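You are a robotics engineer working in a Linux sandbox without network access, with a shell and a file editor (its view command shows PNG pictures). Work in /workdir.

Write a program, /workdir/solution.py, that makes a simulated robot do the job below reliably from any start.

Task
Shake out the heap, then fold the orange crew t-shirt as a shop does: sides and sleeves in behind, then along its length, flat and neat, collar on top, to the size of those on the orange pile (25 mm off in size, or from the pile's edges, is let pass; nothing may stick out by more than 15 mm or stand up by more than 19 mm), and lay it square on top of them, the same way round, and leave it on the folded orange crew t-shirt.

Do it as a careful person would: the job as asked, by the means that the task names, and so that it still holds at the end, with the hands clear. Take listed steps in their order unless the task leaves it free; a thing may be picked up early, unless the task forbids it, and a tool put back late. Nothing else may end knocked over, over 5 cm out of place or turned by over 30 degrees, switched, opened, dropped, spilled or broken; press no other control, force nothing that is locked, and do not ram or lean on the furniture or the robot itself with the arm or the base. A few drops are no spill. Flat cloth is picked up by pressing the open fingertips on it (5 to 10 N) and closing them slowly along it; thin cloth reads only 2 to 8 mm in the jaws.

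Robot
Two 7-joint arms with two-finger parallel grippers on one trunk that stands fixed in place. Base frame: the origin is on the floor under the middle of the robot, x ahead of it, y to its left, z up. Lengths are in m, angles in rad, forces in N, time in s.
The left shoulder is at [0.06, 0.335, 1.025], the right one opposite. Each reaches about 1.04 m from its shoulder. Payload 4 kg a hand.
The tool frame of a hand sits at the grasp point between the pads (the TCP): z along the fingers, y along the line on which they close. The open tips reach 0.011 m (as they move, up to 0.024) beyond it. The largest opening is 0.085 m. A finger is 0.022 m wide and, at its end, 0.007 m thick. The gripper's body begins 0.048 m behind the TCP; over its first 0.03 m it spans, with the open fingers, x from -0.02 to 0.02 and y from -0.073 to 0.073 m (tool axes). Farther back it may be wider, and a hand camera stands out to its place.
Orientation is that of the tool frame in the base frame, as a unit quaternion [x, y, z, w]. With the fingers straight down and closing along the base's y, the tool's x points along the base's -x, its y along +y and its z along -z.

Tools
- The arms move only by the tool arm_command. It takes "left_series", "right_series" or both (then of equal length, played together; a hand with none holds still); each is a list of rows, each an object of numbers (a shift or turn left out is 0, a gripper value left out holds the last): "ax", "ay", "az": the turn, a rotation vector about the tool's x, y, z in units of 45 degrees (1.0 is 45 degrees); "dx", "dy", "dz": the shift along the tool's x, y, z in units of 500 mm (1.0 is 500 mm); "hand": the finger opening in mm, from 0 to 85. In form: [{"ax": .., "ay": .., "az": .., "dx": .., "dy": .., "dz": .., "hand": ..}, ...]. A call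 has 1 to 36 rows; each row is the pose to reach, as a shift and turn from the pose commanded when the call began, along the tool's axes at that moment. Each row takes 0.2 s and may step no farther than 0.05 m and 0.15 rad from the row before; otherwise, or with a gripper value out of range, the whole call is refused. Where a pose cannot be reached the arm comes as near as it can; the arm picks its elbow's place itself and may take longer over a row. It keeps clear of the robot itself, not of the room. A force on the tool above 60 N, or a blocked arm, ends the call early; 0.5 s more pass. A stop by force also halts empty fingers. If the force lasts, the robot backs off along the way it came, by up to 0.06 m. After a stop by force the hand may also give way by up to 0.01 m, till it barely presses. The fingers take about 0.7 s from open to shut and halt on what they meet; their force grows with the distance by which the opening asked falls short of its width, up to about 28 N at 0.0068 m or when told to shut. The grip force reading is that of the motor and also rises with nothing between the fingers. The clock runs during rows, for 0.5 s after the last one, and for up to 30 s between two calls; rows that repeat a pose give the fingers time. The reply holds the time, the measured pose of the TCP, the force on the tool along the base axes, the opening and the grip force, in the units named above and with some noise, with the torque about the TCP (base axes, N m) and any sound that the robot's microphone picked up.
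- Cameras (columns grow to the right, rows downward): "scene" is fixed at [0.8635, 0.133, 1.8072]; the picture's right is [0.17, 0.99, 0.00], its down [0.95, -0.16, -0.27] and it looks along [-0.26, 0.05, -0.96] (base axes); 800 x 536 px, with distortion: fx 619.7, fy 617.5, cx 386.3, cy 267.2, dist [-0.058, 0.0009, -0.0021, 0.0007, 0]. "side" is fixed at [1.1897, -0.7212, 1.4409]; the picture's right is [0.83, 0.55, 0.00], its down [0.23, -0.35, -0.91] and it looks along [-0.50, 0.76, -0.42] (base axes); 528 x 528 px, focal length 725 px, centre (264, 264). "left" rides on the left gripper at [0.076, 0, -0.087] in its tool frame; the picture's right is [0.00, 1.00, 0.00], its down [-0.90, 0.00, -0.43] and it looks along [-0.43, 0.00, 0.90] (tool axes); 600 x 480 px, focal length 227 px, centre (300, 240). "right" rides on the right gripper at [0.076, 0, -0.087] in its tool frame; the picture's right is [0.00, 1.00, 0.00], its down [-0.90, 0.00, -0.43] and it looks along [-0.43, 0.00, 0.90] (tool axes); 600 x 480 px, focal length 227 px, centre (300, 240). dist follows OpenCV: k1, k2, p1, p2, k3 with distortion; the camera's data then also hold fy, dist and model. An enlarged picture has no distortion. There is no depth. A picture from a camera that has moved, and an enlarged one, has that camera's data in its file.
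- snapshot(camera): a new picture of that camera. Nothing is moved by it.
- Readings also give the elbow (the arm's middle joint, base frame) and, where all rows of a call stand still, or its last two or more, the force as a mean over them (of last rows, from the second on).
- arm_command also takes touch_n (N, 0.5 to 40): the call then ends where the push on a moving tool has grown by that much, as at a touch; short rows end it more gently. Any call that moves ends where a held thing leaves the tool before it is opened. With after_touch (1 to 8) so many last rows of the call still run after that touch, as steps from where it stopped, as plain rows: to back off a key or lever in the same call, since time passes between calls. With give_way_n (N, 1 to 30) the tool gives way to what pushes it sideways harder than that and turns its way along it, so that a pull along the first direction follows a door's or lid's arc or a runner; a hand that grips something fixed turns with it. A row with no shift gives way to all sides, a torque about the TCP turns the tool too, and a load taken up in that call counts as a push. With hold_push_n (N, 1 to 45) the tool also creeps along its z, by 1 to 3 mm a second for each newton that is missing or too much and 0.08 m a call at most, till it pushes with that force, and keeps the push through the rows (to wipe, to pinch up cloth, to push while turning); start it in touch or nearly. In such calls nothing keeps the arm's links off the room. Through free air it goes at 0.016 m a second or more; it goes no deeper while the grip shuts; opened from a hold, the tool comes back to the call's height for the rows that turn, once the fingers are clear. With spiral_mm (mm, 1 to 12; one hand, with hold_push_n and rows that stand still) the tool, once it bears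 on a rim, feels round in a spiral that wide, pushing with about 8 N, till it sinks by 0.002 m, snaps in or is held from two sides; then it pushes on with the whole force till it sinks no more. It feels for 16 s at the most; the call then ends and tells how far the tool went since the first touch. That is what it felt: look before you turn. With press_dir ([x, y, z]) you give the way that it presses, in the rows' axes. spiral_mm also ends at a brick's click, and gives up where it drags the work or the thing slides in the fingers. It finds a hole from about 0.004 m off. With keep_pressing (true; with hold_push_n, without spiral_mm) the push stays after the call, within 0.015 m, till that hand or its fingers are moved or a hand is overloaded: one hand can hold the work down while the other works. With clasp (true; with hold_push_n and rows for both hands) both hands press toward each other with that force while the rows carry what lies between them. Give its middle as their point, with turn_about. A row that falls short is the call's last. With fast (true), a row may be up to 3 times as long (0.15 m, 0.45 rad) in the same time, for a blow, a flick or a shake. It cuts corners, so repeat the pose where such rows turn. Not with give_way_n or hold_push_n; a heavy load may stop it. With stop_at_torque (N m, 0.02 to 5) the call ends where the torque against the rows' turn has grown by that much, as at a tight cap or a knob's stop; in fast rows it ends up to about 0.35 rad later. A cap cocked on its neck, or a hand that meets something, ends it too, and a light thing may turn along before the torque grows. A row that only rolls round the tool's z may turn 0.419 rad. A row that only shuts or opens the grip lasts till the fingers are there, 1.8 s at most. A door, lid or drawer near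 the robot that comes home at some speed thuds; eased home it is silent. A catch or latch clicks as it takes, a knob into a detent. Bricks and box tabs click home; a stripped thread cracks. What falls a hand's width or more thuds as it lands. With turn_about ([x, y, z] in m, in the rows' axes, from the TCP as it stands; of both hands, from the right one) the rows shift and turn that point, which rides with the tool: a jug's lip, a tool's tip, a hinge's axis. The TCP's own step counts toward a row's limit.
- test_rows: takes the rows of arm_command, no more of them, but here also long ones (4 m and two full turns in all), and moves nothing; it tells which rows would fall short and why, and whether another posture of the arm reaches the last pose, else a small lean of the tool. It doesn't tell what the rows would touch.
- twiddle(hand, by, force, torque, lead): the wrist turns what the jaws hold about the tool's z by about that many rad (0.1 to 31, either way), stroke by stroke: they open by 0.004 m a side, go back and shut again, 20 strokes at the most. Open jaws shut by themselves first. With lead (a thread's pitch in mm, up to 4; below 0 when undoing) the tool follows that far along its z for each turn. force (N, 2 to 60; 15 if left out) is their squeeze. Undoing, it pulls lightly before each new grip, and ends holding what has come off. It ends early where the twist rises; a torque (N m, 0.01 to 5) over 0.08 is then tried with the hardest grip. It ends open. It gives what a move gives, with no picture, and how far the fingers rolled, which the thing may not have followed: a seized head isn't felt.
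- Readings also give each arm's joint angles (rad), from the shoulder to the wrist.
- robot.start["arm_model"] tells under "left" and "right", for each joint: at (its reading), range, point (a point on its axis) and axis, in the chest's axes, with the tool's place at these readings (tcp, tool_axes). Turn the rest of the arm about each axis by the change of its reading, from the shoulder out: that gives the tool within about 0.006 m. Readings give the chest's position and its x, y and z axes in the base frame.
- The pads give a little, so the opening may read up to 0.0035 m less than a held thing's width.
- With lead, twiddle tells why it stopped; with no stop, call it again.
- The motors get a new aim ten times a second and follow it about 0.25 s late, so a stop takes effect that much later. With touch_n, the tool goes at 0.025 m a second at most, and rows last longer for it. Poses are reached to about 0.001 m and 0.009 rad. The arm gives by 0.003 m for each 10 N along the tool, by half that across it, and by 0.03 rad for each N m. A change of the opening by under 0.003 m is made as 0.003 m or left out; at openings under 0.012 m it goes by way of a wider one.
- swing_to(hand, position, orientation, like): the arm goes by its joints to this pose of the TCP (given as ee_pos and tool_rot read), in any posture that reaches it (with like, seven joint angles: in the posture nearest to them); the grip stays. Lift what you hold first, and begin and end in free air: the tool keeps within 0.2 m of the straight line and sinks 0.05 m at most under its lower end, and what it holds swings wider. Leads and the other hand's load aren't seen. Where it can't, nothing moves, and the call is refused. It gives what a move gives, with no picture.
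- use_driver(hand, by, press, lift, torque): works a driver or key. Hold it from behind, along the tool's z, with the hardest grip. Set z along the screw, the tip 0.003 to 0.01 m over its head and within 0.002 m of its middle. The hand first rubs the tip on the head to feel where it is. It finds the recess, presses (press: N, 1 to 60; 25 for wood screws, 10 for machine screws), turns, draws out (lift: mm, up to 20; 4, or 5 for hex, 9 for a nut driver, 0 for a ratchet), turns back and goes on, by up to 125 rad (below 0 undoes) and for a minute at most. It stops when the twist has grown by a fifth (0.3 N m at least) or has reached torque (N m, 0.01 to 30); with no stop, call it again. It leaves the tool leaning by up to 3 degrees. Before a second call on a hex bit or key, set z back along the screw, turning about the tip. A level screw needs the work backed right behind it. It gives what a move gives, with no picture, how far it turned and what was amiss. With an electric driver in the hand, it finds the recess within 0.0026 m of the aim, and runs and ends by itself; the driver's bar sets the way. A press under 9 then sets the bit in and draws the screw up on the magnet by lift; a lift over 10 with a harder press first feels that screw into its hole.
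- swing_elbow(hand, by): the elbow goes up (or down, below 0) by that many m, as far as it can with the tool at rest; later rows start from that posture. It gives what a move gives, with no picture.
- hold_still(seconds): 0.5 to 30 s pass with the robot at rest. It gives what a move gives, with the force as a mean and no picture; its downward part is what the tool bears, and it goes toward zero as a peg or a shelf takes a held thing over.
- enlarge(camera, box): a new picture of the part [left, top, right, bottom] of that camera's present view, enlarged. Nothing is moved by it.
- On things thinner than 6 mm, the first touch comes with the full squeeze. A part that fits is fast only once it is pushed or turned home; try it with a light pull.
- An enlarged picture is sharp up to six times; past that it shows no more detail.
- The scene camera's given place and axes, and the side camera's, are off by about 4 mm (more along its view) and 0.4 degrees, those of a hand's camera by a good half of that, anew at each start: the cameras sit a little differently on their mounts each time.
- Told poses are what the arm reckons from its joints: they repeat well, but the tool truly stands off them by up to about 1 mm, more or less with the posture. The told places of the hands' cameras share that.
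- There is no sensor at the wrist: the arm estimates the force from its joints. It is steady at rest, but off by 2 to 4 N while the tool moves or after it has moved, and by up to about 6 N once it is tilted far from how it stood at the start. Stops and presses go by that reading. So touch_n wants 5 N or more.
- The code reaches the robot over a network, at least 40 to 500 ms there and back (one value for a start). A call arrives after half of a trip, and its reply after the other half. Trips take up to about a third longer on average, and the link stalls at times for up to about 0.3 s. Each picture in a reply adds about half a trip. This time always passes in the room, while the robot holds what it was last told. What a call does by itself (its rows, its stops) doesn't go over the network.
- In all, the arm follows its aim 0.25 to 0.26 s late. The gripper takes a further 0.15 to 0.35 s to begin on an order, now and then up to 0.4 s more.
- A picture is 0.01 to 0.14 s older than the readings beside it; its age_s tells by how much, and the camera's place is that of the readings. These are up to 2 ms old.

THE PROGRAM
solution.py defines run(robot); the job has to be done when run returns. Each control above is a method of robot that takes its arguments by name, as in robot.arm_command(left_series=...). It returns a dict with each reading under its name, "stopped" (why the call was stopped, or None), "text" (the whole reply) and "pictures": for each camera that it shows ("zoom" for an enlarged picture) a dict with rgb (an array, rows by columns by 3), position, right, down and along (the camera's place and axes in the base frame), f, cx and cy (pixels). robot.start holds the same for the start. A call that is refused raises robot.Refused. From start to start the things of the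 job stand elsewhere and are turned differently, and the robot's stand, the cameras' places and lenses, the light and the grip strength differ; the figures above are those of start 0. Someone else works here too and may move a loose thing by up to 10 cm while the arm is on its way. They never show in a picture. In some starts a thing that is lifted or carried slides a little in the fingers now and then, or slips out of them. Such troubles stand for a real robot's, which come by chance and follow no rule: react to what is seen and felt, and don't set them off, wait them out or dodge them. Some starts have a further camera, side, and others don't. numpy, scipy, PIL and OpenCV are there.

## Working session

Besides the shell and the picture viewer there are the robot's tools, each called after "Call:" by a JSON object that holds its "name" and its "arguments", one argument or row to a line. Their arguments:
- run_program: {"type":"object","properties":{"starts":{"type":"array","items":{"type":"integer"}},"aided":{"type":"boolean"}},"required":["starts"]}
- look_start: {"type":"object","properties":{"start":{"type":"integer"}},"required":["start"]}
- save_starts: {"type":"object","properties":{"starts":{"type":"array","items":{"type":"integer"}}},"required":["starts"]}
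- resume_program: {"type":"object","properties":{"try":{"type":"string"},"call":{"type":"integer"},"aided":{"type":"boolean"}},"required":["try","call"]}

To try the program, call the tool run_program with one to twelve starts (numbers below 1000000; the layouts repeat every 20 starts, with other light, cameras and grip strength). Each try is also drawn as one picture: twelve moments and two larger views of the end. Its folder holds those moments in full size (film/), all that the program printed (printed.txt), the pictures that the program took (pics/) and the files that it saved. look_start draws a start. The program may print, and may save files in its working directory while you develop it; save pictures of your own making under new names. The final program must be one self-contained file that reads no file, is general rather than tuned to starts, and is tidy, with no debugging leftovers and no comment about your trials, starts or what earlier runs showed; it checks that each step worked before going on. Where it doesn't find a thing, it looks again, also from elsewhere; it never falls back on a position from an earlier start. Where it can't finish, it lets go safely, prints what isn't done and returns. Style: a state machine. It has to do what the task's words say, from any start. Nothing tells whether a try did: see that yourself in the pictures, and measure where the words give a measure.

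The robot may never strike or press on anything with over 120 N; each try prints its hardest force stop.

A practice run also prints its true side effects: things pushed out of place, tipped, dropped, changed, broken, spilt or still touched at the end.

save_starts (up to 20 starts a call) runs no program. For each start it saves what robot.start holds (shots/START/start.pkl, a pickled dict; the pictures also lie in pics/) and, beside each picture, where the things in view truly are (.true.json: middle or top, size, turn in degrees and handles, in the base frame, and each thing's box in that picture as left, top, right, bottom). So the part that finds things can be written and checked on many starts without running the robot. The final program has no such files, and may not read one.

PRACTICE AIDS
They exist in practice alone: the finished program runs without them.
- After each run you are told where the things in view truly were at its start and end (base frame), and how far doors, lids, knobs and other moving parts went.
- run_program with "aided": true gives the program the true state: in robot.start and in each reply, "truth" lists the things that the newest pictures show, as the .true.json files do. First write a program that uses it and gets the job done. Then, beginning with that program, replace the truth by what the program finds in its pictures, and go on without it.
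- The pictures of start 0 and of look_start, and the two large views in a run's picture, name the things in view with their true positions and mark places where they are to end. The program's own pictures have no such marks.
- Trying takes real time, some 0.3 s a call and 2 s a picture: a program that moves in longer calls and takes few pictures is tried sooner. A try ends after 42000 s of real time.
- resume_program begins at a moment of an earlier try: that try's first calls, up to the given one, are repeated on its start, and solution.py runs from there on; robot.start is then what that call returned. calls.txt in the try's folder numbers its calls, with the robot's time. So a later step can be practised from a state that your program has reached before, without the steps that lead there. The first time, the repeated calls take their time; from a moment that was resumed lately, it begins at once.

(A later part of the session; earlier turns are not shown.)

```bash
cd /workdir && cat dev/ov9.py dev/ov_log.py; cat dev/build.sh; for k in /tmp/m/*; do echo == $k; grep -B1 'ARMS NEAR' $k/log.txt | cut -c1-200 | head -12; grep -n swing $k/log.txt | cut -c1-200; done
```

```text
# ======================= dev overlay: batch 9 =======================
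LAY={0:(0.72,0.431),1:(0.661,0.387),2:(0.708,0.397),3:(0.663,0.452),4:(0.713,0.45),5:(0.717,0.396),6:(0.65,0.444),7:(0.708,0.422),8:(0.673,0.426),9:(0.708,0.452),10:(0.639,0.456),11:(0.658,0.425),12:(0.711,0.407),13:(0.696,0.407),14:(0.715,0.419),15:(0.671,0.441),16:(0.707,0.412),17:(0.648,0.423),18:(0.637,0.4),19:(0.642,0.444)}
VAR={ # scheme, arc, sleeve allowance, carry inset, beyond
0:('B',.4,.022,.025,.01), 4:('B',.22,.022,.03,.01), 16:('B',.4,.014,.03,.01), 7:('B',.4,.006,.03,.01), 8:('B',.22,.014,.045,.01), 13:('B',.4,.022,.045,.01),
9:('B',.4,.014,.07,.02), 14:('B',.22,.022,.03,-.035), 15:('B',.4,.006,.055,.06), 2:('A',1.0,.014,.03,.01), 10:('A',.35,.014,.03,.02), 17:('A',.35,.022,.045,.01)}

class DevJob(Job):
    def note(s,tag):
        sc=s.scene; R=s.robot
        R.log('==',tag,'level',sc.level,'edge',float(sc.near_edge),'lane',sc.lane(),'pile',sc.pile_centre(),round(np.degrees(sc.pile.frame.heading),1),float(sc.pile.length),float(sc.pile.width),'top',float(sc.pile_level),'want',float(s.length),float(s.width))
        R.log('   true',{k:v for k,v in R.T.get('orange pile',{}).items() if k in('top','size','yaw')})
    def begin(s):
        r=super().begin(); s.note('measured'); return r
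    def grasp(s,plan):
        def logged(deeper):
            spots=plan(deeper); K=s.robot.keys()
            for h,sp in spots.items():
                s.robot.log('   spot',h,sp.place,'deeper',deeper,'open',float(sp.opening),'fingers',sp.turn.apply(UP),'goal',sp.goal if isinstance(sp.goal,(np.ndarray,float)) else '',*([] if K is None else ['key dist',np.linalg.norm(K[:,:2]-sp.place,axis=1)]))
            return spots
        r=super().grasp(logged); s.robot.log('   level',s.scene.level)
        if s.state in('fold_length','carry'): s.robot.dev_snap(*r)
        return r
    def survey(s):
        sh=s.scene.shirt; hem=find_hem(sh) if s.shaken else None
        s.robot.log('   survey area',float(sh.area),'print',sh.shows_print(),'hem',hem and (hem.origin.round(3).tolist(),round(float(hem.heading),3),bool(lies_flat(sh,hem)),round(float(-hem.of(sh.outline)[0].min()),3)))
        return super().survey()
    def pair(s,hand,point,level):
        for dy in (-0.05,0.05):
            turn=aim(0,0.13); tip=raised(point,level+0.5)+(0,dy,0)-turn.apply([0.076,0,-0.087-TCP_TO_TIP])
            s.arms.move({hand:[Via(tip,turn,OPEN),Via()]},0.13); s.robot.enlarge(camera=hand,box=[125,5,475,285])
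    def fold_side(s,side,second):
        super().fold_side(side,second); s.robot.enlarge(camera='right',box=[150,20,450,290])
        s.robot.log('   after side',side,'widths',np.diff(s.scene.shirt.sides(s.hem,np.linspace(-0.6,-0.03,8)),axis=0)[0])
    def fold_length(s):
        (super().fold_length if SCHEME=='B' else s.fold_length_a)(); b=fit_block(s.scene.shirt); s.robot.log('   packet',b.frame.origin,round(np.degrees(b.frame.heading),1),float(b.length),float(b.width))
        s.robot.dev_snap('side'); s.pair('right',b.frame.at(b.length/2,0),s.scene.level); s.arms.move({'right':[Via(np.array(LOOKOUT['right']),aim(0,0.35))]},0.13)
    def fold_length_a(self):
        strip=None; YAW=-np.pi/2
        def plan(deeper):
            nonlocal strip
            strip=fit_block(self.scene.shirt); frame,bite,spots=strip.frame,0.028+deeper,{}
            for hand in HANDS:
                across=SIDE[hand]*(strip.width/2-0.04); edge=self.scene.shirt.ends(frame,[across])[0,0]
                on_table=self.scene.near_edge+0.006-frame.at(0,across)[0]; held=max(edge+bite,on_table+0.02)
                spots[hand]=Spot(frame.at(held-(bite+0.01)/2,across),aim(frame.heading+YAW,0.0),bite+0.01,(strip.length-held,across))
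            return spots
        spots=self.grasp(plan); frame=strip.frame; under=0.294
        over=np.mean([spot.goal[0] for spot in spots.values()])-under; edge=self.scene.near_edge-frame.origin[0]
        def via(hand,along,height,turn=None): return Via(self.table(frame.at(along,spots[hand].goal[1]),height),turn)
        if ARC<0.9: self.arms.move({h:[via(h,edge-0.05,0.05),via(h,edge+0.1,0.12),via(h,edge+0.2,0.12)] for h in HANDS},0.04)
        else: self.arms.move({h:[via(h,edge-0.06,over-0.05),via(h,edge+0.14,over-0.02)] for h in HANDS},0.045)
        seen=self.scene.find_shirt([self.scene.view(self.arms.picture("right"))])
        hem=np.median(seen.ends(frame,np.linspace(-0.06,0.06,7))[1]) if ARC>0.9 else strip.length-0.05-(spots['left'].place[0]-self.scene.near_edge)
        ends={h:hem+sp.goal[0]-2*under for h,sp in spots.items()}
        self.arms.move({h:[via(h,e-0.11,0.1,aim(frame.heading+YAW,0.0)),via(h,e,0.026)] for h,e in ends.items()},0.04)
        self.look(HANDS,{h:[via(h,e+0.03,0.13)] for h,e in ends.items()},0.03)
    def carry(s):
        if SCHEME=='B': return super().carry()
        scene=s.scene; scene.find_pile(s.over_pile())
        def plan(deeper):
            frame,length,_=fit_block(scene.shirt); right,left=scene.shirt.sides(frame,[0.03,0.045,0.06]).mean(axis=1); spots={}
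            for hand in HANDS:
                half=SIDE[hand]*((left-right)/2-CARRY_INSET); across=(left+right)/2+half
                spots[hand]=Spot(frame.at(scene.shirt.ends(frame,[across])[0,0]+0.014+deeper,across),aim(frame.heading-np.pi/2,0),0.05,half)
            return spots
        spots=s.grasp(plan); clear=scene.pile_height+s.length+0.04
        s.arms.move({h:[Via(s.table(sp.place+(0.03,0),0.14)),Via(s.table(sp.place+(0.11,0),clear),aim(-np.pi/2,0))] for h,sp in spots.items()},0.04)
        s.lay_on_pile({h:sp.goal for h,sp in spots.items()}); return s.inspect
    def lay_on_pile(s,offsets):
        s.note('landing'); super().lay_on_pile(offsets)
    def inspect(s):
        super().inspect(); s.robot.dev_snap('side','scene'); s.robot.log('   FINAL',s.robot.shirt(),s.robot.T.get('orange pile'))
    def run(s):
        state=s.begin
        while state:
            s.state=state.__name__; s.robot.log('== STATE',s.state)
            try:
                state=state()
                if s.state=='fold_length': state=s.carry
            except (Trouble,s.robot.Refused) as e:
                s.robot.log('== TROUBLE',s.state,e,s.robot.where()); print(s.state,e); s.robot.dev_snap('scene','side'); s.troubles+=1
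                state=s.recover if s.troubles<8 and s.scene and (s.hem is None or time.time()-s.robot.w0<6000) else None
class DevArms(Arms):
    def release(s,ways,opening=0.045):
        if s.job.state in('fold_length','carry'): s.robot.dev_snap('side',*ways)
        super().release(ways,opening)
    def move(s,ways,*a,**k):
        super().move(ways,*a,**k)
        if s.holding and s.job.state=='carry' and s.tip('left')[2]>0.9: s.robot.dev_snap('side','scene')
def run(robot):
    global SCHEME,ARC,CARRY_INSET,BEYOND,HEM_FROM_EDGE,displacement
    R=Proxy(robot); p=R.T['orange pile']['top'][:2]; key=min(VAR,key=lambda k:distance(LAY[k],p))
    SCHEME,ARC,SIDE_ALLOWANCE['sleeve'],CARRY_INSET,BEYOND=VAR[key]; R.log('VAR',key,VAR[key])
    if SCHEME=='A': HEM_FROM_EDGE=0.648
    real=displacement
    def displacement(*a):
        r=real(*a); R.log('   shift',r); return r
    job=DevJob(R); job.arms=DevArms(R); job.arms.job=job
    try: job.run()
    except Exception as e:
        R.armed=False; R.log(traceback.format_exc()); print('error',repr(e)); R.dev_snap('scene','side','left','right')


# ======================= dev overlay: logging =======================
import time, traceback
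class Wall(Exception): pass
class Proxy:
    WALL=12600
    def __init__(s,robot):
        s.r=robot; s.start=robot.start; s.Refused=robot.Refused; s.f=open('log.txt','a'); s.w0=time.time(); s.calls=0; s.last=robot.start; s.T={}; s.take(robot.start); s.armed=True
    def log(s,*a):
        print(*[np.round(x,3).tolist() if isinstance(x,(np.ndarray,float)) else x for x in a],file=s.f,flush=True)
    def take(s,r):
        for t in r.get('truth') or []: s.T[t['name']]=t
    def shirt(s): return s.T.get('orange crew t-shirt')
    def keys(s):
        t=s.shirt(); return np.array(t['own_corners']+[t['neck']]) if t else None
    def where(s):
        return '/'.join([f.name for f in traceback.extract_stack() if f.name not in ('<module>','run','where','call','say','play','move','<lambda>','<dictcomp>') and not f.name.startswith(('_','dev_')) and f.filename==s.file][-4:])
    file=(lambda:0).__code__.co_filename
    def __getattr__(s,name):
        fn=getattr(s.r,name)
        def call(**kw):
            if s.armed and time.time()-s.w0>s.WALL: s.armed=False; raise Wall()
            s.calls+=1
            try: r=fn(**kw)
            except s.Refused as e: s.log('#%d'%s.calls,name,s.where(),'REFUSED',str(e)[:300]); raise
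            s.take(r)
            if name in('snapshot','enlarge'): s.log('  ',name,kw['camera'],'call',s.calls,s.where())
            else: s.last=r; s.say(name,kw)
            return r
        return call
    def say(s,name,kw):
        l=s.last; n=len(kw.get('left_series') or kw.get('right_series') or [])
        tip=lambda h:np.array(l[h+'_ee_pos'])+TCP_TO_TIP*Rotation.from_quat(l[h+'_tool_rot']).apply(UP)
        s.log('#%d'%s.calls,s.where()+'[%d]'%n,'t',l['time'],'wall %d'%(time.time()-s.w0),*[x for h in HANDS for x in (h[0].upper(),tip(h),round(l[h+'_finger_gap']*1000,1),l[h+'_grasp_force'],l[h+'_ft_force'])])
        for line in l['text'].split('\n'):
            if 'joints allow' not in line and (': ' not in line[:48] or 'reach' in line or 'stop' in line or 'sound' in line): s.log('     !',line[:230])
        s.log('     J',np.round(l['left_joint angles'],1),np.round(l['right_joint angles'],1))
        if s.shirt(): s.log('     K',s.keys(),s.shirt()['lies_open'],s.shirt()['top_z'])
    def dev_snap(s,*cams):
        for c in cams:
            if c in s.start['pictures']: s.snapshot(camera=c)
#!/bin/bash
# build.sh [overlay]  -> solution.py
cd /workdir; cat src/[1-5]_*.py > /tmp/core.py
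if [ -n "$1" ]; then cat /tmp/core.py "$@" > solution.py; else cp /tmp/core.py solution.py; fi
== /tmp/m/0
#63 fold_sides/fold_side/fold_side[8] t 120.6 wall 8 L [0.997, -0.001, 0.76] 3.0 0.2 [0.0, 0.0, 0.0] R [0.492, -0.036, 0.76] 3.0 0.0 [0.0, 0.0, 0.0]
     ! ARMS NEAR 0.152
--
#74 fold_sides/fold_side/fold_side[8] t 135.5 wall 10 L [0.491, -0.179, 0.76] 3.0 0.2 [0.0, 0.0, 0.0] R [0.997, -0.213, 0.757] 3.0 0.0 [0.0, 0.0, 0.0]
     ! ARMS NEAR 0.158
3:#1 begin/begin/swing[0] t 7.5 wall 0 L [0.54, 0.534, 0.995] 85.3 0.2 [0.0, 0.0, 0.0] R [0.49, -0.2, 1.29] 85.3 0.0 [0.0, 0.0, 0.0]
5:#2 begin/begin/swing[0] t 15.0 wall 0 L [0.49, 0.14, 1.29] 85.3 0.2 [0.0, 0.0, 0.0] R [0.49, -0.2, 1.29] 85.3 0.0 [0.0, 0.0, 0.0]
204:#92 fold_length/fold_length/look/swing[0] t 164.6 wall 12 L [0.49, 0.14, 1.29] 85.0 0.2 [0.0, 0.0, 0.0] R [0.49, -0.2, 1.29] 85.0 0.0 [0.0, 0.0, 0.0]
206:#93 fold_length/fold_length/look/swing[0] t 172.1 wall 12 L [0.49, 0.14, 1.29] 85.0 0.2 [0.0, 0.0, 0.0] R [0.49, -0.2, 1.29] 85.0 0.0 [0.0, 0.0, 0.0]
== /tmp/m/10
#63 fold_sides/fold_side/fold_side[9] t 121.5 wall 8 L [1.015, 0.046, 0.76] 3.0 0.1 [0.0, 0.0, 0.0] R [0.508, -0.003, 0.76] 3.0 0.1 [0.0, 0.0, 0.0]
     ! ARMS NEAR 0.142
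--
#74 fold_sides/fold_side/fold_side[8] t 136.5 wall 9 L [0.511, -0.12, 0.76] 3.0 0.1 [0.0, 0.0, 0.0] R [1.015, -0.172, 0.758] 3.0 0.1 [0.0, 0.0, 0.0]
     ! ARMS NEAR 0.143
--
#79 fold_length/fold_length_a/grasp/grasp[6] t 142.6 wall 10 L [0.405, 0.046, 0.846] 38.0 0.1 [0.0, 0.0, 0.0] R [0.405, -0.166, 0.847] 38.0 0.1 [0.0, 0.0, 0.0]
     ! ARMS NEAR 0.137
--
#82 fold_length/fold_length_a/grasp/grasp[4] t 144.6 wall 11 L [0.405, 0.046, 0.738] 38.0 0.1 [0.0, 0.0, 0.0] R [0.405, -0.166, 0.738] 38.0 0.1 [0.0, 0.0, 0.0]
     ! ARMS NEAR 0.137
--
3:#1 begin/begin/swing[0] t 7.5 wall 0 L [0.48, 0.404, 1.044] 85.1 0.1 [0.0, 0.0, 0.0] R [0.49, -0.2, 1.29] 85.1 0.1 [0.0, 0.0, 0.0]
5:#2 begin/begin/swing[0] t 15.0 wall 0 L [0.49, 0.14, 1.29] 85.1 0.1 [0.0, 0.0, 0.0] R [0.49, -0.2, 1.29] 85.1 0.1 [0.0, 0.0, 0.0]
213:#94 fold_length/fold_length_a/look/swing[0] t 167.4 wall 12 L [0.49, 0.14, 1.29] 85.0 0.1 [0.0, 0.0, 0.0] R [0.49, -0.2, 1.29] 85.0 0.1 [0.0, 0.0, 0.0]
== /tmp/m/1000
#76 fold_side/fold_side/grasp/grasp[4] t 118.2 wall 6 L [1.005, 0.117, 0.751] 30.0 0.1 [0.0, 0.0, 0.0] R [0.507, 0.175, 0.75] 35.0 0.0 [0.0, 0.0, 0.0]
     ! ARMS NEAR 0.156
--
#78 fold_side/fold_side/grasp/grasp[1] t 122.4 wall 6 L [1.005, 0.117, 0.773] 3.0 0.1 [0.0, 0.0, 0.0] R [0.507, 0.175, 0.772] 3.0 0.0 [0.0, 0.0, 0.0]
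     ! ARMS NEAR 0.156
--
#81 fold_sides/fold_side/fold_side[9] t 125.4 wall 7 L [1.005, -0.029, 0.765] 3.0 0.1 [0.0, 0.0, 0.0] R [0.506, -0.089, 0.761] 3.0 0.0 [0.0, 0.0, 0.0]
     ! ARMS NEAR 0.139
--
#100 fold_sides/fold_side/fold_side[9] t 150.4 wall 9 L [0.512, -0.126, 0.761] 3.0 0.1 [0.0, 0.0, 0.0] R [1.015, -0.196, 0.761] 3.0 0.0 [0.0, 0.0, 0.0]
     ! ARMS NEAR 0.153
--
3:#1 begin/swing[0] t 7.5 wall 0 L [0.441, 0.317, 1.02] 85.3 0.1 [0.0, 0.0, 0.0] R [0.49, -0.2, 1.29] 85.3 0.0 [0.0, 0.0, 0.0]
5:#2 begin/swing[0] t 15.0 wall 0 L [0.49, 0.14, 1.29] 85.3 0.1 [0.0, 0.0, 0.0] R [0.49, -0.2, 1.29] 85.3 0.0 [0.0, 0.0, 0.0]
164:#87 fold_side/fold_side/look/swing[0] t 138.0 wall 7 L [0.49, 0.14, 1.29] 85.0 0.1 [0.0, 0.0, 0.0] R [0.49, -0.2, 1.29] 85.0 0.0 [0.0, 0.0, 0.0]
== /tmp/m/1021
#76 fold_side/fold_side/grasp/grasp[4] t 118.0 wall 6 L [1.004, 0.113, 0.751] 30.0 0.1 [0.0, 0.0, 0.0] R [0.506, 0.17, 0.75] 35.0 0.0 [0.0, 0.0, 0.0]
     ! ARMS NEAR 0.159
--
#78 fold_side/fold_side/grasp/grasp[1] t 122.2 wall 6 L [1.004, 0.113, 0.773] 3.0 0.1 [0.0, 0.0, 0.0] R [0.506, 0.17, 0.772] 3.0 0.0 [0.0, 0.0, 0.0]
     ! ARMS NEAR 0.159
--
#81 fold_sides/fold_side/fold_side[9] t 125.2 wall 6 L [1.005, -0.033, 0.765] 3.0 0.1 [0.0, 0.0, 0.0] R [0.506, -0.097, 0.761] 3.0 0.0 [0.0, 0.0, 0.0]
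     ! ARMS NEAR 0.144
--
#99 fold_sides/fold_side/fold_side[9] t 142.3 wall 8 L [0.512, -0.129, 0.761] 3.0 0.1 [0.0, 0.0, 0.0] R [1.015, -0.198, 0.761] 3.0 0.0 [0.0, 0.0, 0.0]
     ! ARMS NEAR 0.154
--
3:#1 begin/swing[0] t 7.5 wall 0 L [0.465, 0.421, 1.077] 85.1 0.1 [0.0, 0.0, 0.0] R [0.49, -0.2, 1.29] 85.1 0.0 [0.0, 0.0, 0.0]
5:#2 begin/swing[0] t 15.0 wall 0 L [0.49, 0.14, 1.29] 85.1 0.1 [0.0, 0.0, 0.0] R [0.49, -0.2, 1.29] 85.1 0.0 [0.0, 0.0, 0.0]
192:#105 fold_side/fold_side/look/swing[0] t 154.1 wall 9 L [0.49, 0.14, 1.29] 85.0 0.1 [0.0, 0.0, 0.0] R [0.49, -0.2, 1.29] 85.0 0.0 [0.0, 0.0, 0.0]
== /tmp/m/1042
#76 fold_side/fold_side/grasp/grasp[4] t 118.1 wall 6 L [0.997, 0.097, 0.75] 30.0 0.2 [0.0, 0.0, 0.0] R [0.507, 0.154, 0.75] 35.0 0.1 [0.0, 0.0, 0.0]
     ! ARMS NEAR 0.159
--
#78 fold_side/fold_side/grasp/grasp[1] t 122.3 wall 6 L [0.997, 0.097, 0.772] 3.0 0.2 [0.0, 0.0, 0.0] R [0.507, 0.154, 0.772] 3.0 0.1 [0.0, 0.0, 0.0]
     ! ARMS NEAR 0.159
--
#81 fold_sides/fold_side/fold_side[9] t 125.3 wall 6 L [0.997, -0.048, 0.76] 3.0 0.2 [0.0, 0.0, 0.0] R [0.507, -0.109, 0.756] 3.0 0.1 [0.0, 0.0, 0.0]
     ! ARMS NEAR 0.145
--
#100 fold_sides/fold_side/fold_side[9] t 150.3 wall 8 L [0.512, -0.146, 0.756] 3.0 0.2 [0.0, 0.0, 0.0] R [1.015, -0.216, 0.756] 3.0 0.1 [0.0, 0.0, 0.0]
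< truncated lines 218-309 >
....0]
164:#87 fold_side/fold_side/look/swing[0] t 138.5 wall 7 L [0.49, 0.14, 1.29] 85.0 0.1 [0.0, 0.0, 0.0] R [0.49, -0.2, 1.29] 85.0 0.0 [0.0, 0.0, 0.0]
== /tmp/m/1195
#76 fold_side/fold_side/grasp/grasp[4] t 118.5 wall 6 L [1.013, 0.155, 0.751] 35.0 0.0 [0.0, 0.0, 0.0] R [0.511, 0.213, 0.75] 40.0 0.0 [0.0, 0.0, 0.0]
     ! ARMS NEAR 0.159
--
#78 fold_side/fold_side/grasp/grasp[1] t 122.7 wall 6 L [1.013, 0.154, 0.773] 3.0 0.0 [0.0, 0.0, 0.0] R [0.511, 0.213, 0.772] 3.0 0.0 [0.0, 0.0, 0.0]
     ! ARMS NEAR 0.159
--
#81 fold_sides/fold_side/fold_side[9] t 125.7 wall 6 L [1.013, 0.02, 0.764] 3.0 0.0 [0.0, 0.0, 0.0] R [0.511, -0.048, 0.761] 3.0 0.0 [0.0, 0.0, 0.0]
     ! ARMS NEAR 0.138
--
#100 fold_sides/fold_side/fold_side[11] t 151.0 wall 8 L [0.511, -0.085, 0.757] 3.0 0.0 [0.0, 0.0, 0.0] R [1.015, -0.156, 0.766] 3.0 0.0 [0.0, 0.0, 0.0]
     ! ARMS NEAR 0.151
--
3:#1 begin/swing[0] t 7.5 wall 0 L [0.494, 0.387, 1.004] 85.2 0.0 [0.0, 0.0, 0.0] R [0.49, -0.2, 1.29] 85.2 0.0 [0.0, 0.0, 0.0]
5:#2 begin/swing[0] t 15.0 wall 0 L [0.49, 0.14, 1.29] 85.2 0.0 [0.0, 0.0, 0.0] R [0.49, -0.2, 1.29] 85.2 0.0 [0.0, 0.0, 0.0]
164:#87 fold_side/fold_side/look/swing[0] t 138.3 wall 6 L [0.49, 0.14, 1.29] 85.0 0.0 [0.0, 0.0, 0.0] R [0.49, -0.2, 1.29] 85.0 0.0 [0.0, 0.0, 0.0]
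== /tmp/m/1216
#76 fold_side/fold_side/grasp/grasp[4] t 118.1 wall 5 L [1.001, 0.105, 0.751] 30.0 0.1 [0.0, 0.0, 0.0] R [0.506, 0.162, 0.75] 35.0 0.0 [0.0, 0.0, 0.0]
     ! ARMS NEAR 0.158
--
#78 fold_side/fold_side/grasp/grasp[1] t 122.3 wall 5 L [1.0, 0.105, 0.773] 3.0 0.1 [0.0, 0.0, 0.0] R [0.506, 0.162, 0.772] 3.0 0.0 [0.0, 0.0, 0.0]
     ! ARMS NEAR 0.158
--
#81 fold_sides/fold_side/fold_side[9] t 125.3 wall 6 L [1.001, -0.04, 0.77] 3.0 0.1 [0.0, 0.0, 0.0] R [0.506, -0.102, 0.766] 3.0 0.0 [0.0, 0.0, 0.0]
     ! ARMS NEAR 0.142
--
#100 fold_sides/fold_side/fold_side[9] t 150.3 wall 8 L [0.507, -0.133, 0.766] 3.0 0.1 [0.0, 0.0, 0.0] R [1.015, -0.199, 0.766] 3.0 0.0 [0.0, 0.0, 0.0]
     ! ARMS NEAR 0.157
--
3:#1 begin/swing[0] t 7.5 wall 0 L [0.45, 0.436, 1.091] 85.1 0.1 [0.0, 0.0, 0.0] R [0.49, -0.2, 1.29] 85.1 0.0 [0.0, 0.0, 0.0]
5:#2 begin/swing[0] t 15.0 wall 0 L [0.49, 0.14, 1.29] 85.1 0.1 [0.0, 0.0, 0.0] R [0.49, -0.2, 1.29] 85.1 0.0 [0.0, 0.0, 0.0]
164:#87 fold_side/fold_side/look/swing[0] t 138.0 wall 6 L [0.49, 0.14, 1.29] 85.0 0.1 [0.0, 0.0, 0.0] R [0.49, -0.2, 1.29] 85.0 0.0 [0.0, 0.0, 0.0]
== /tmp/m/1238
#76 fold_side/fold_side/grasp/grasp[4] t 118.1 wall 5 L [0.997, 0.09, 0.751] 35.0 0.0 [0.0, 0.0, 0.0] R [0.508, 0.149, 0.75] 40.0 0.1 [0.0, 0.0, 0.0]
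     ! ARMS NEAR 0.160
--
#78 fold_side/fold_side/grasp/grasp[1] t 122.3 wall 5 L [0.997, 0.09, 0.773] 3.0 0.0 [0.0, 0.0, 0.0] R [0.508, 0.149, 0.772] 3.0 0.1 [0.0, 0.0, 0.0]
     ! ARMS NEAR 0.160
--
#81 fold_sides/fold_side/fold_side[11] t 125.7 wall 6 L [0.997, -0.047, 0.774] 3.0 0.0 [0.0, 0.0, 0.0] R [0.508, -0.109, 0.762] 3.0 0.1 [0.0, 0.0, 0.0]
     ! ARMS NEAR 0.146
--
#99 fold_sides/fold_side/fold_side[9] t 142.7 wall 8 L [0.51, -0.148, 0.761] 3.0 0.0 [0.0, 0.0, 0.0] R [1.015, -0.217, 0.761] 3.0 0.1 [0.0, 0.0, 0.0]
     ! ARMS NEAR 0.154
--
3:#1 begin/swing[0] t 7.5 wall 0 L [0.512, 0.362, 1.014] 85.3 0.0 [0.0, 0.0, 0.0] R [0.49, -0.2, 1.29] 85.3 0.1 [0.0, 0.0, 0.0]
5:#2 begin/swing[0] t 15.0 wall 0 L [0.49, 0.14, 1.29] 85.3 0.0 [0.0, 0.0, 0.0] R [0.49, -0.2, 1.29] 85.3 0.1 [0.0, 0.0, 0.0]
192:#105 fold_side/fold_side/look/swing[0] t 155.0 wall 8 L [0.49, 0.14, 1.29] 85.0 0.0 [0.0, 0.0, 0.0] R [0.49, -0.2, 1.29] 85.0 0.1 [0.0, 0.0, 0.0]
== /tmp/m/13
#63 fold_sides/fold_side/fold_side[8] t 120.6 wall 8 L [0.997, -0.017, 0.761] 3.0 0.1 [0.0, 0.0, 0.0] R [0.492, -0.052, 0.76] 3.0 0.1 [0.0, 0.0, 0.0]
     ! ARMS NEAR 0.150
--
#107 carry/carry/grasp/grasp[4] t 181.6 wall 17 L [0.716, -0.021, 0.74] 50.0 0.1 [0.0, 0.0, 0.0] R [0.716, -0.223, 0.737] 50.0 0.1 [0.0, 0.0, 0.0]
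     ! ARMS NEAR 0.152
--
#108 carry/grasp/grasp/press_and_shut[3] t 184.9 wall 17 L [0.716, -0.021, 0.74] 3.0 0.1 [0.0, 0.0, 0.0] R [0.716, -0.223, 0.737] 3.0 0.1 [0.0, 0.0, 0.0]
     ! ARMS NEAR 0.152
--
#109 carry/carry/grasp/grasp[1] t 185.8 wall 17 L [0.716, -0.021, 0.762] 3.0 0.1 [0.0, 0.0, 0.0] R [0.716, -0.223, 0.759] 3.0 0.1 [0.0, 0.0, 0.0]
     ! ARMS NEAR 0.152
--
3:#1 begin/begin/swing[0] t 7.5 wall 0 L [0.479, 0.405, 1.056] 85.1 0.1 [0.0, 0.0, 0.0] R [0.49, -0.2, 1.29] 85.1 0.1 [0.0, 0.0, 0.0]
5:#2 begin/begin/swing[0] t 15.0 wall 0 L [0.49, 0.14, 1.29] 85.1 0.1 [0.0, 0.0, 0.0] R [0.49, -0.2, 1.29] 85.1 0.1 [0.0, 0.0, 0.0]
203:#92 fold_length/fold_length/look/swing[0] t 164.2 wall 14 L [0.49, 0.14, 1.29] 85.0 0.1 [0.0, 0.0, 0.0] R [0.49, -0.2, 1.29] 85.0 0.1 [0.0, 0.0, 0.0]
205:#93 fold_length/fold_length/look/swing[0] t 171.7 wall 14 L [0.49, 0.14, 1.29] 85.0 0.1 [0.0, 0.0, 0.0] R [0.49, -0.2, 1.29] 85.0 0.1 [0.0, 0.0, 0.0]
== /tmp/m/14
#63 fold_sides/fold_side/fold_side[8] t 121.0 wall 10 L [0.997, 0.037, 0.76] 3.0 0.0 [0.0, 0.0, 0.0] R [0.49, 0.004, 0.76] 3.0 0.1 [0.0, 0.0, 0.0]
     ! ARMS NEAR 0.150
--
#74 fold_sides/fold_side/fold_side[8] t 135.8 wall 12 L [0.492, -0.136, 0.76] 3.0 0.0 [0.0, 0.0, 0.0] R [0.997, -0.171, 0.757] 3.0 0.1 [0.0, 0.0, 0.0]
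     ! ARMS NEAR 0.156
--
#99 fold_length/pair[2] t 175.3 wall 16 L [0.49, 0.14, 1.29] 85.0 0.0 [0.0, 0.0, 0.0] R [0.487, -0.016, 1.116] 85.0 0.1 [0.0, 0.0, 0.0]
     ! ARMS NEAR 0.157
--
#104 carry/carry/grasp/grasp[6] t 179.9 wall 17 L [0.716, 0.05, 0.846] 50.0 0.0 [0.0, 0.0, 0.0] R [0.716, -0.182, 0.846] 50.0 0.1 [0.0, 0.0, 0.0]
     ! ARMS NEAR 0.158
--
3:#1 begin/begin/swing[0] t 7.5 wall 0 L [0.435, 0.326, 1.06] 85.2 0.0 [0.0, 0.0, 0.0] R [0.49, -0.2, 1.29] 85.2 0.1 [0.0, 0.0, 0.0]
5:#2 begin/begin/swing[0] t 15.0 wall 0 L [0.49, 0.14, 1.29] 85.2 0.0 [0.0, 0.0, 0.0] R [0.49, -0.2, 1.29] 85.2 0.1 [0.0, 0.0, 0.0]
204:#92 fold_length/fold_length/look/swing[0] t 164.6 wall 15 L [0.49, 0.14, 1.29] 85.0 0.0 [0.0, 0.0, 0.0] R [0.49, -0.2, 1.29] 85.0 0.1 [0.0, 0.0, 0.0]
206:#93 fold_length/fold_length/look/swing[0] t 172.1 wall 15 L [0.49, 0.14, 1.29] 85.0 0.0 [0.0, 0.0, 0.0] R [0.49, -0.2, 1.29] 85.0 0.1 [0.0, 0.0, 0.0]
== /tmp/m/15
#63 fold_sides/fold_side/fold_side[9] t 121.2 wall 8 L [0.997, 0.037, 0.76] 3.0 0.0 [0.0, 0.0, 0.0] R [0.49, -0.028, 0.76] 3.0 0.1 [0.0, 0.0, 0.0]
     ! ARMS NEAR 0.154
--
#99 fold_length/pair[2] t 175.8 wall 13 L [0.49, 0.14, 1.29] 85.0 0.0 [0.0, 0.0, 0.0] R [0.487, -0.018, 1.116] 85.0 0.1 [0.0, 0.0, 0.0]
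     ! ARMS NEAR 0.159
--
#104 carry/carry/grasp/grasp[6] t 180.5 wall 14 L [0.716, 0.027, 0.847] 50.0 0.0 [0.0, 0.0, 0.0] R [0.716, -0.159, 0.846] 50.0 0.1 [0.0, 0.0, 0.0]
     ! ARMS NEAR 0.121
--
#107 carry/carry/grasp/grasp[4] t 182.5 wall 14 L [0.716, 0.022, 0.738] 50.0 0.0 [0.0, 0.0, 0.0] R [0.716, -0.159, 0.737] 50.0 0.1 [0.0, 0.0, 0.0]
     ! ARMS NEAR 0.115
--
3:#1 begin/begin/swing[0] t 7.5 wall 0 L [0.491, 0.425, 1.072] 85.2 0.0 [0.0, 0.0, 0.0] R [0.49, -0.2, 1.29] 85.2 0.1 [0.0, 0.0, 0.0]
5:#2 begin/begin/swing[0] t 15.0 wall 0 L [0.49, 0.14, 1.29] 85.2 0.0 [0.0, 0.0, 0.0] R [0.49, -0.2, 1.29] 85.2 0.1 [0.0, 0.0, 0.0]
203:#92 fold_length/fold_length/look/swing[0] t 165.1 wall 12 L [0.49, 0.14, 1.29] 85.0 0.0 [0.0, 0.0, 0.0] R [0.49, -0.2, 1.29] 85.0 0.1 [0.0, 0.0, 0.0]
205:#93 fold_length/fold_length/look/swing[0] t 172.6 wall 12 L [0.49, 0.14, 1.29] 85.0 0.0 [0.0, 0.0, 0.0] R [0.49, -0.2, 1.29] 85.0 0.1 [0.0, 0.0, 0.0]
== /tmp/m/16
#63 fold_sides/fold_side/fold_side[9] t 120.8 wall 9 L [0.997, -0.013, 0.76] 3.0 0.1 [0.0, 0.0, 0.0] R [0.492, -0.064, 0.76] 3.0 0.1 [0.0, 0.0, 0.0]
     ! ARMS NEAR 0.152
3:#1 begin/begin/swing[0] t 7.5 wall 0 L [0.508, 0.533, 1.005] 85.2 0.1 [0.0, 0.0, 0.0] R [0.49, -0.2, 1.29] 85.2 0.1 [0.0, 0.0, 0.0]
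5:#2 begin/begin/swing[0] t 15.0 wall 0 L [0.49, 0.14, 1.29] 85.2 0.1 [0.0, 0.0, 0.0] R [0.49, -0.2, 1.29] 85.2 0.1 [0.0, 0.0, 0.0]
203:#92 fold_length/fold_length/look/swing[0] t 164.7 wall 15 L [0.49, 0.14, 1.29] 85.0 0.1 [0.0, 0.0, 0.0] R [0.49, -0.2, 1.29] 85.0 0.1 [0.0, 0.0, 0.0]
205:#93 fold_length/fold_length/look/swing[0] t 172.2 wall 15 L [0.49, 0.14, 1.29] 85.0 0.1 [0.0, 0.0, 0.0] R [0.49, -0.2, 1.29] 85.0 0.1 [0.0, 0.0, 0.0]
== /tmp/m/17
#60 fold_side/fold_side/grasp/grasp[4] t 114.4 wall 7 L [1.015, 0.127, 0.747] 33.0 0.1 [0.0, 0.0, 0.0] R [0.51, 0.188, 0.746] 38.0 0.1 [0.0, 0.0, 0.0]
     ! ARMS NEAR 0.159
--
#62 fold_side/fold_side/grasp/grasp[1] t 118.6 wall 7 L [1.015, 0.127, 0.769] 3.0 0.1 [0.0, 0.0, 0.0] R [0.51, 0.188, 0.768] 3.0 0.1 [0.0, 0.0, 0.0]
     ! ARMS NEAR 0.160
--
#63 fold_sides/fold_side/fold_side[8] t 120.9 wall 7 L [1.015, 0.006, 0.761] 3.0 0.1 [0.0, 0.0, 0.0] R [0.51, -0.028, 0.76] 3.0 0.1 [0.0, 0.0, 0.0]
     ! ARMS NEAR 0.142
--
#74 fold_sides/fold_side/fold_side[8] t 136.0 wall 8 L [0.511, -0.166, 0.76] 3.0 0.1 [0.0, 0.0, 0.0] R [1.014, -0.203, 0.758] 3.0 0.1 [0.0, 0.0, 0.0]
     ! ARMS NEAR 0.143
--
3:#1 begin/begin/swing[0] t 7.5 wall 0 L [0.426, 0.336, 1.093] 85.3 0.1 [0.0, 0.0, 0.0] R [0.49, -0.2, 1.29] 85.3 0.1 [0.0, 0.0, 0.0]
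5:#2 begin/begin/swing[0] t 15.0 wall 0 L [0.49, 0.14, 1.29] 85.3 0.1 [0.0, 0.0, 0.0] R [0.49, -0.2, 1.29] 85.3 0.1 [0.0, 0.0, 0.0]
216:#94 fold_length/fold_length_a/look/swing[0] t 166.8 wall 11 L [0.49, 0.14, 1.29] 85.0 0.1 [0.0, 0.0, 0.0] R [0.49, -0.2, 1.29] 85.0 0.1 [0.0, 0.0, 0.0]
== /tmp/m/2
#63 fold_sides/fold_side/fold_side[9] t 120.9 wall 8 L [1.007, -0.022, 0.761] 3.0 0.1 [0.0, 0.0, 0.0] R [0.509, -0.07, 0.76] 3.0 0.0 [0.0, 0.0, 0.0]
     ! ARMS NEAR 0.148
--
#74 fold_sides/fold_side/fold_side[9] t 136.2 wall 10 L [0.509, -0.182, 0.76] 3.0 0.1 [0.0, 0.0, 0.0] R [1.015, -0.234, 0.758] 3.0 0.0 [0.0, 0.0, 0.0]
     ! ARMS NEAR 0.149
--
#79 fold_length/fold_length_a/grasp/grasp[6] t 142.1 wall 11 L [0.405, -0.02, 0.846] 38.0 0.1 [0.0, 0.0, 0.0] R [0.405, -0.232, 0.847] 38.0 0.0 [0.0, 0.0, 0.0]
     ! ARMS NEAR 0.137
--
#82 fold_length/fold_length_a/grasp/grasp[4] t 144.1 wall 11 L [0.405, -0.02, 0.738] 38.0 0.1 [0.0, 0.0, 0.0] R [0.405, -0.232, 0.738] 38.0 0.0 [0.0, 0.0, 0.0]
     ! ARMS NEAR 0.137
--
3:#1 begin/begin/swing[0] t 7.5 wall 0 L [0.401, 0.414, 1.084] 85.1 0.1 [0.0, 0.0, 0.0] R [0.49, -0.2, 1.29] 85.1 0.0 [0.0, 0.0, 0.0]
5:#2 begin/begin/swing[0] t 15.0 wall 0 L [0.49, 0.14, 1.29] 85.1 0.1 [0.0, 0.0, 0.0] R [0.49, -0.2, 1.29] 85.1 0.0 [0.0, 0.0, 0.0]
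== /tmp/m/4
#63 fold_sides/fold_side/fold_side[8] t 121.0 wall 7 L [0.997, 0.043, 0.759] 3.0 0.0 [0.0, 0.0, 0.0] R [0.49, 0.009, 0.76] 3.0 0.1 [0.0, 0.0, 0.0]
     ! ARMS NEAR 0.151
--
#74 fold_sides/fold_side/fold_side[8] t 135.8 wall 9 L [0.492, -0.135, 0.76] 3.0 0.0 [0.0, 0.0, 0.0] R [0.997, -0.171, 0.757] 3.0 0.1 [0.0, 0.0, 0.0]
     ! ARMS NEAR 0.154
--
#99 fold_length/pair[2] t 175.3 wall 13 L [0.49, 0.14, 1.29] 85.0 0.0 [0.0, 0.0, 0.0] R [0.487, -0.012, 1.116] 85.0 0.1 [0.0, 0.0, 0.0]
     ! ARMS NEAR 0.153
--
#104 carry/carry/grasp/grasp[6] t 180.0 wall 14 L [0.716, 0.053, 0.846] 50.0 0.0 [0.0, 0.0, 0.0] R [0.716, -0.178, 0.846] 50.0 0.1 [0.0, 0.0, 0.0]
     ! ARMS NEAR 0.157
--
3:#1 begin/begin/swing[0] t 7.5 wall 0 L [0.494, 0.466, 1.008] 85.2 0.0 [0.0, 0.0, 0.0] R [0.49, -0.2, 1.29] 85.2 0.1 [0.0, 0.0, 0.0]
5:#2 begin/begin/swing[0] t 15.0 wall 0 L [0.49, 0.14, 1.29] 85.2 0.0 [0.0, 0.0, 0.0] R [0.49, -0.2, 1.29] 85.2 0.1 [0.0, 0.0, 0.0]
204:#92 fold_length/fold_length/look/swing[0] t 164.6 wall 12 L [0.49, 0.14, 1.29] 85.0 0.0 [0.0, 0.0, 0.0] R [0.49, -0.2, 1.29] 85.0 0.1 [0.0, 0.0, 0.0]
206:#93 fold_length/fold_length/look/swing[0] t 172.1 wall 12 L [0.49, 0.14, 1.29] 85.0 0.0 [0.0, 0.0, 0.0] R [0.49, -0.2, 1.29] 85.0 0.1 [0.0, 0.0, 0.0]
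== /tmp/m/7
#63 fold_sides/fold_side/fold_side[9] t 121.0 wall 8 L [0.997, 0.008, 0.76] 3.0 0.1 [0.0, 0.0, 0.0] R [0.49, -0.056, 0.76] 3.0 0.1 [0.0, 0.0, 0.0]
     ! ARMS NEAR 0.159
3:#1 begin/begin/swing[0] t 7.5 wall 0 L [0.456, 0.43, 1.094] 85.1 0.1 [0.0, 0.0, 0.0] R [0.49, -0.2, 1.29] 85.1 0.1 [0.0, 0.0, 0.0]
5:#2 begin/begin/swing[0] t 15.0 wall 0 L [0.49, 0.14, 1.29] 85.1 0.1 [0.0, 0.0, 0.0] R [0.49, -0.2, 1.29] 85.1 0.1 [0.0, 0.0, 0.0]
203:#92 fold_length/fold_length/look/swing[0] t 165.1 wall 13 L [0.49, 0.14, 1.29] 85.0 0.1 [0.0, 0.0, 0.0] R [0.49, -0.2, 1.29] 85.0 0.1 [0.0, 0.0, 0.0]
205:#93 fold_length/fold_length/look/swing[0] t 172.6 wall 13 L [0.49, 0.14, 1.29] 85.0 0.1 [0.0, 0.0, 0.0] R [0.49, -0.2, 1.29] 85.0 0.1 [0.0, 0.0, 0.0]
== /tmp/m/8
#63 fold_sides/fold_side/fold_side[9] t 120.8 wall 8 L [0.997, -0.009, 0.76] 3.0 0.1 [0.0, 0.0, 0.0] R [0.491, -0.061, 0.76] 3.0 0.0 [0.0, 0.0, 0.0]
     ! ARMS NEAR 0.154
--
#104 carry/carry/grasp/grasp[6] t 180.1 wall 14 L [0.716, -0.001, 0.847] 50.0 0.1 [0.0, 0.0, 0.0] R [0.716, -0.215, 0.846] 50.0 0.0 [0.0, 0.0, 0.0]
     ! ARMS NEAR 0.160
--
#107 carry/carry/grasp/grasp[4] t 182.1 wall 14 L [0.716, -0.014, 0.739] 50.0 0.1 [0.0, 0.0, 0.0] R [0.716, -0.215, 0.737] 50.0 0.0 [0.0, 0.0, 0.0]
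     ! ARMS NEAR 0.147
--
#108 carry/grasp/grasp/press_and_shut[3] t 185.4 wall 14 L [0.716, -0.014, 0.739] 3.0 0.1 [0.0, 0.0, 0.0] R [0.716, -0.215, 0.737] 3.0 0.0 [0.0, 0.0, 0.0]
     ! ARMS NEAR 0.147
--
3:#1 begin/begin/swing[0] t 7.5 wall 0 L [0.441, 0.425, 1.091] 85.2 0.1 [0.0, 0.0, 0.0] R [0.49, -0.2, 1.29] 85.2 0.0 [0.0, 0.0, 0.0]
5:#2 begin/begin/swing[0] t 15.0 wall 0 L [0.49, 0.14, 1.29] 85.2 0.1 [0.0, 0.0, 0.0] R [0.49, -0.2, 1.29] 85.2 0.0 [0.0, 0.0, 0.0]
203:#92 fold_length/fold_length/look/swing[0] t 164.7 wall 12 L [0.49, 0.14, 1.29] 85.0 0.1 [0.0, 0.0, 0.0] R [0.49, -0.2, 1.29] 85.0 0.0 [0.0, 0.0, 0.0]
205:#93 fold_length/fold_length/look/swing[0] t 172.2 wall 12 L [0.49, 0.14, 1.29] 85.0 0.1 [0.0, 0.0, 0.0] R [0.49, -0.2, 1.29] 85.0 0.0 [0.0, 0.0, 0.0]
== /tmp/m/9
#63 fold_sides/fold_side/fold_side[9] t 121.4 wall 8 L [0.997, 0.044, 0.759] 3.0 0.1 [0.0, 0.0, 0.0] R [0.49, -0.006, 0.76] 3.0 0.1 [0.0, 0.0, 0.0]
     ! ARMS NEAR 0.154
--
#74 fold_sides/fold_side/fold_side[9] t 136.5 wall 10 L [0.493, -0.114, 0.76] 3.0 0.1 [0.0, 0.0, 0.0] R [0.997, -0.167, 0.757] 3.0 0.1 [0.0, 0.0, 0.0]
     ! ARMS NEAR 0.158
--
#99 fold_length/pair[2] t 175.9 wall 14 L [0.49, 0.14, 1.29] 85.0 0.1 [0.0, 0.0, 0.0] R [0.487, -0.01, 1.116] 85.0 0.1 [0.0, 0.0, 0.0]
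     ! ARMS NEAR 0.151
--
#104 carry/carry/grasp/grasp[6] t 180.7 wall 15 L [0.716, 0.022, 0.847] 50.0 0.1 [0.0, 0.0, 0.0] R [0.716, -0.136, 0.846] 50.0 0.1 [0.0, 0.0, 0.0]
     ! ARMS NEAR 0.095
--
3:#1 begin/begin/swing[0] t 7.5 wall 0 L [0.428, 0.47, 1.07] 85.1 0.1 [0.0, 0.0, 0.0] R [0.49, -0.2, 1.29] 85.1 0.1 [0.0, 0.0, 0.0]
5:#2 begin/begin/swing[0] t 15.0 wall 0 L [0.49, 0.14, 1.29] 85.1 0.1 [0.0, 0.0, 0.0] R [0.49, -0.2, 1.29] 85.1 0.1 [0.0, 0.0, 0.0]
204:#92 fold_length/fold_length/look/swing[0] t 165.3 wall 13 L [0.49, 0.14, 1.29] 85.0 0.1 [0.0, 0.0, 0.0] R [0.49, -0.2, 1.29] 85.0 0.1 [0.0, 0.0, 0.0]
206:#93 fold_length/fold_length/look/swing[0] t 172.8 wall 13 L [0.49, 0.14, 1.29] 85.0 0.1 [0.0, 0.0, 0.0] R [0.49, -0.2, 1.29] 85.0 0.1 [0.0, 0.0, 0.0]
== /tmp/m/log.txtgrep: /tmp/m/log.txt/log.txt: Not a directory
grep: /tmp/m/log.txt/log.txt: Not a directory
```

```bash
cd /workdir && sed -i "s/9:('B',.4,.014,.07,.02)/9:('B',.4,.014,.04,.02)/; s/15:('B',.4,.006,.055,.06)/15:('B',.4,.006,.02,.06)/" dev/ov9.py && dev/build.sh dev/ov_log.py dev/ov9.py && python3 -c "import ast;ast.parse(open('solution.py').read())"
```

```text
(no output)
```

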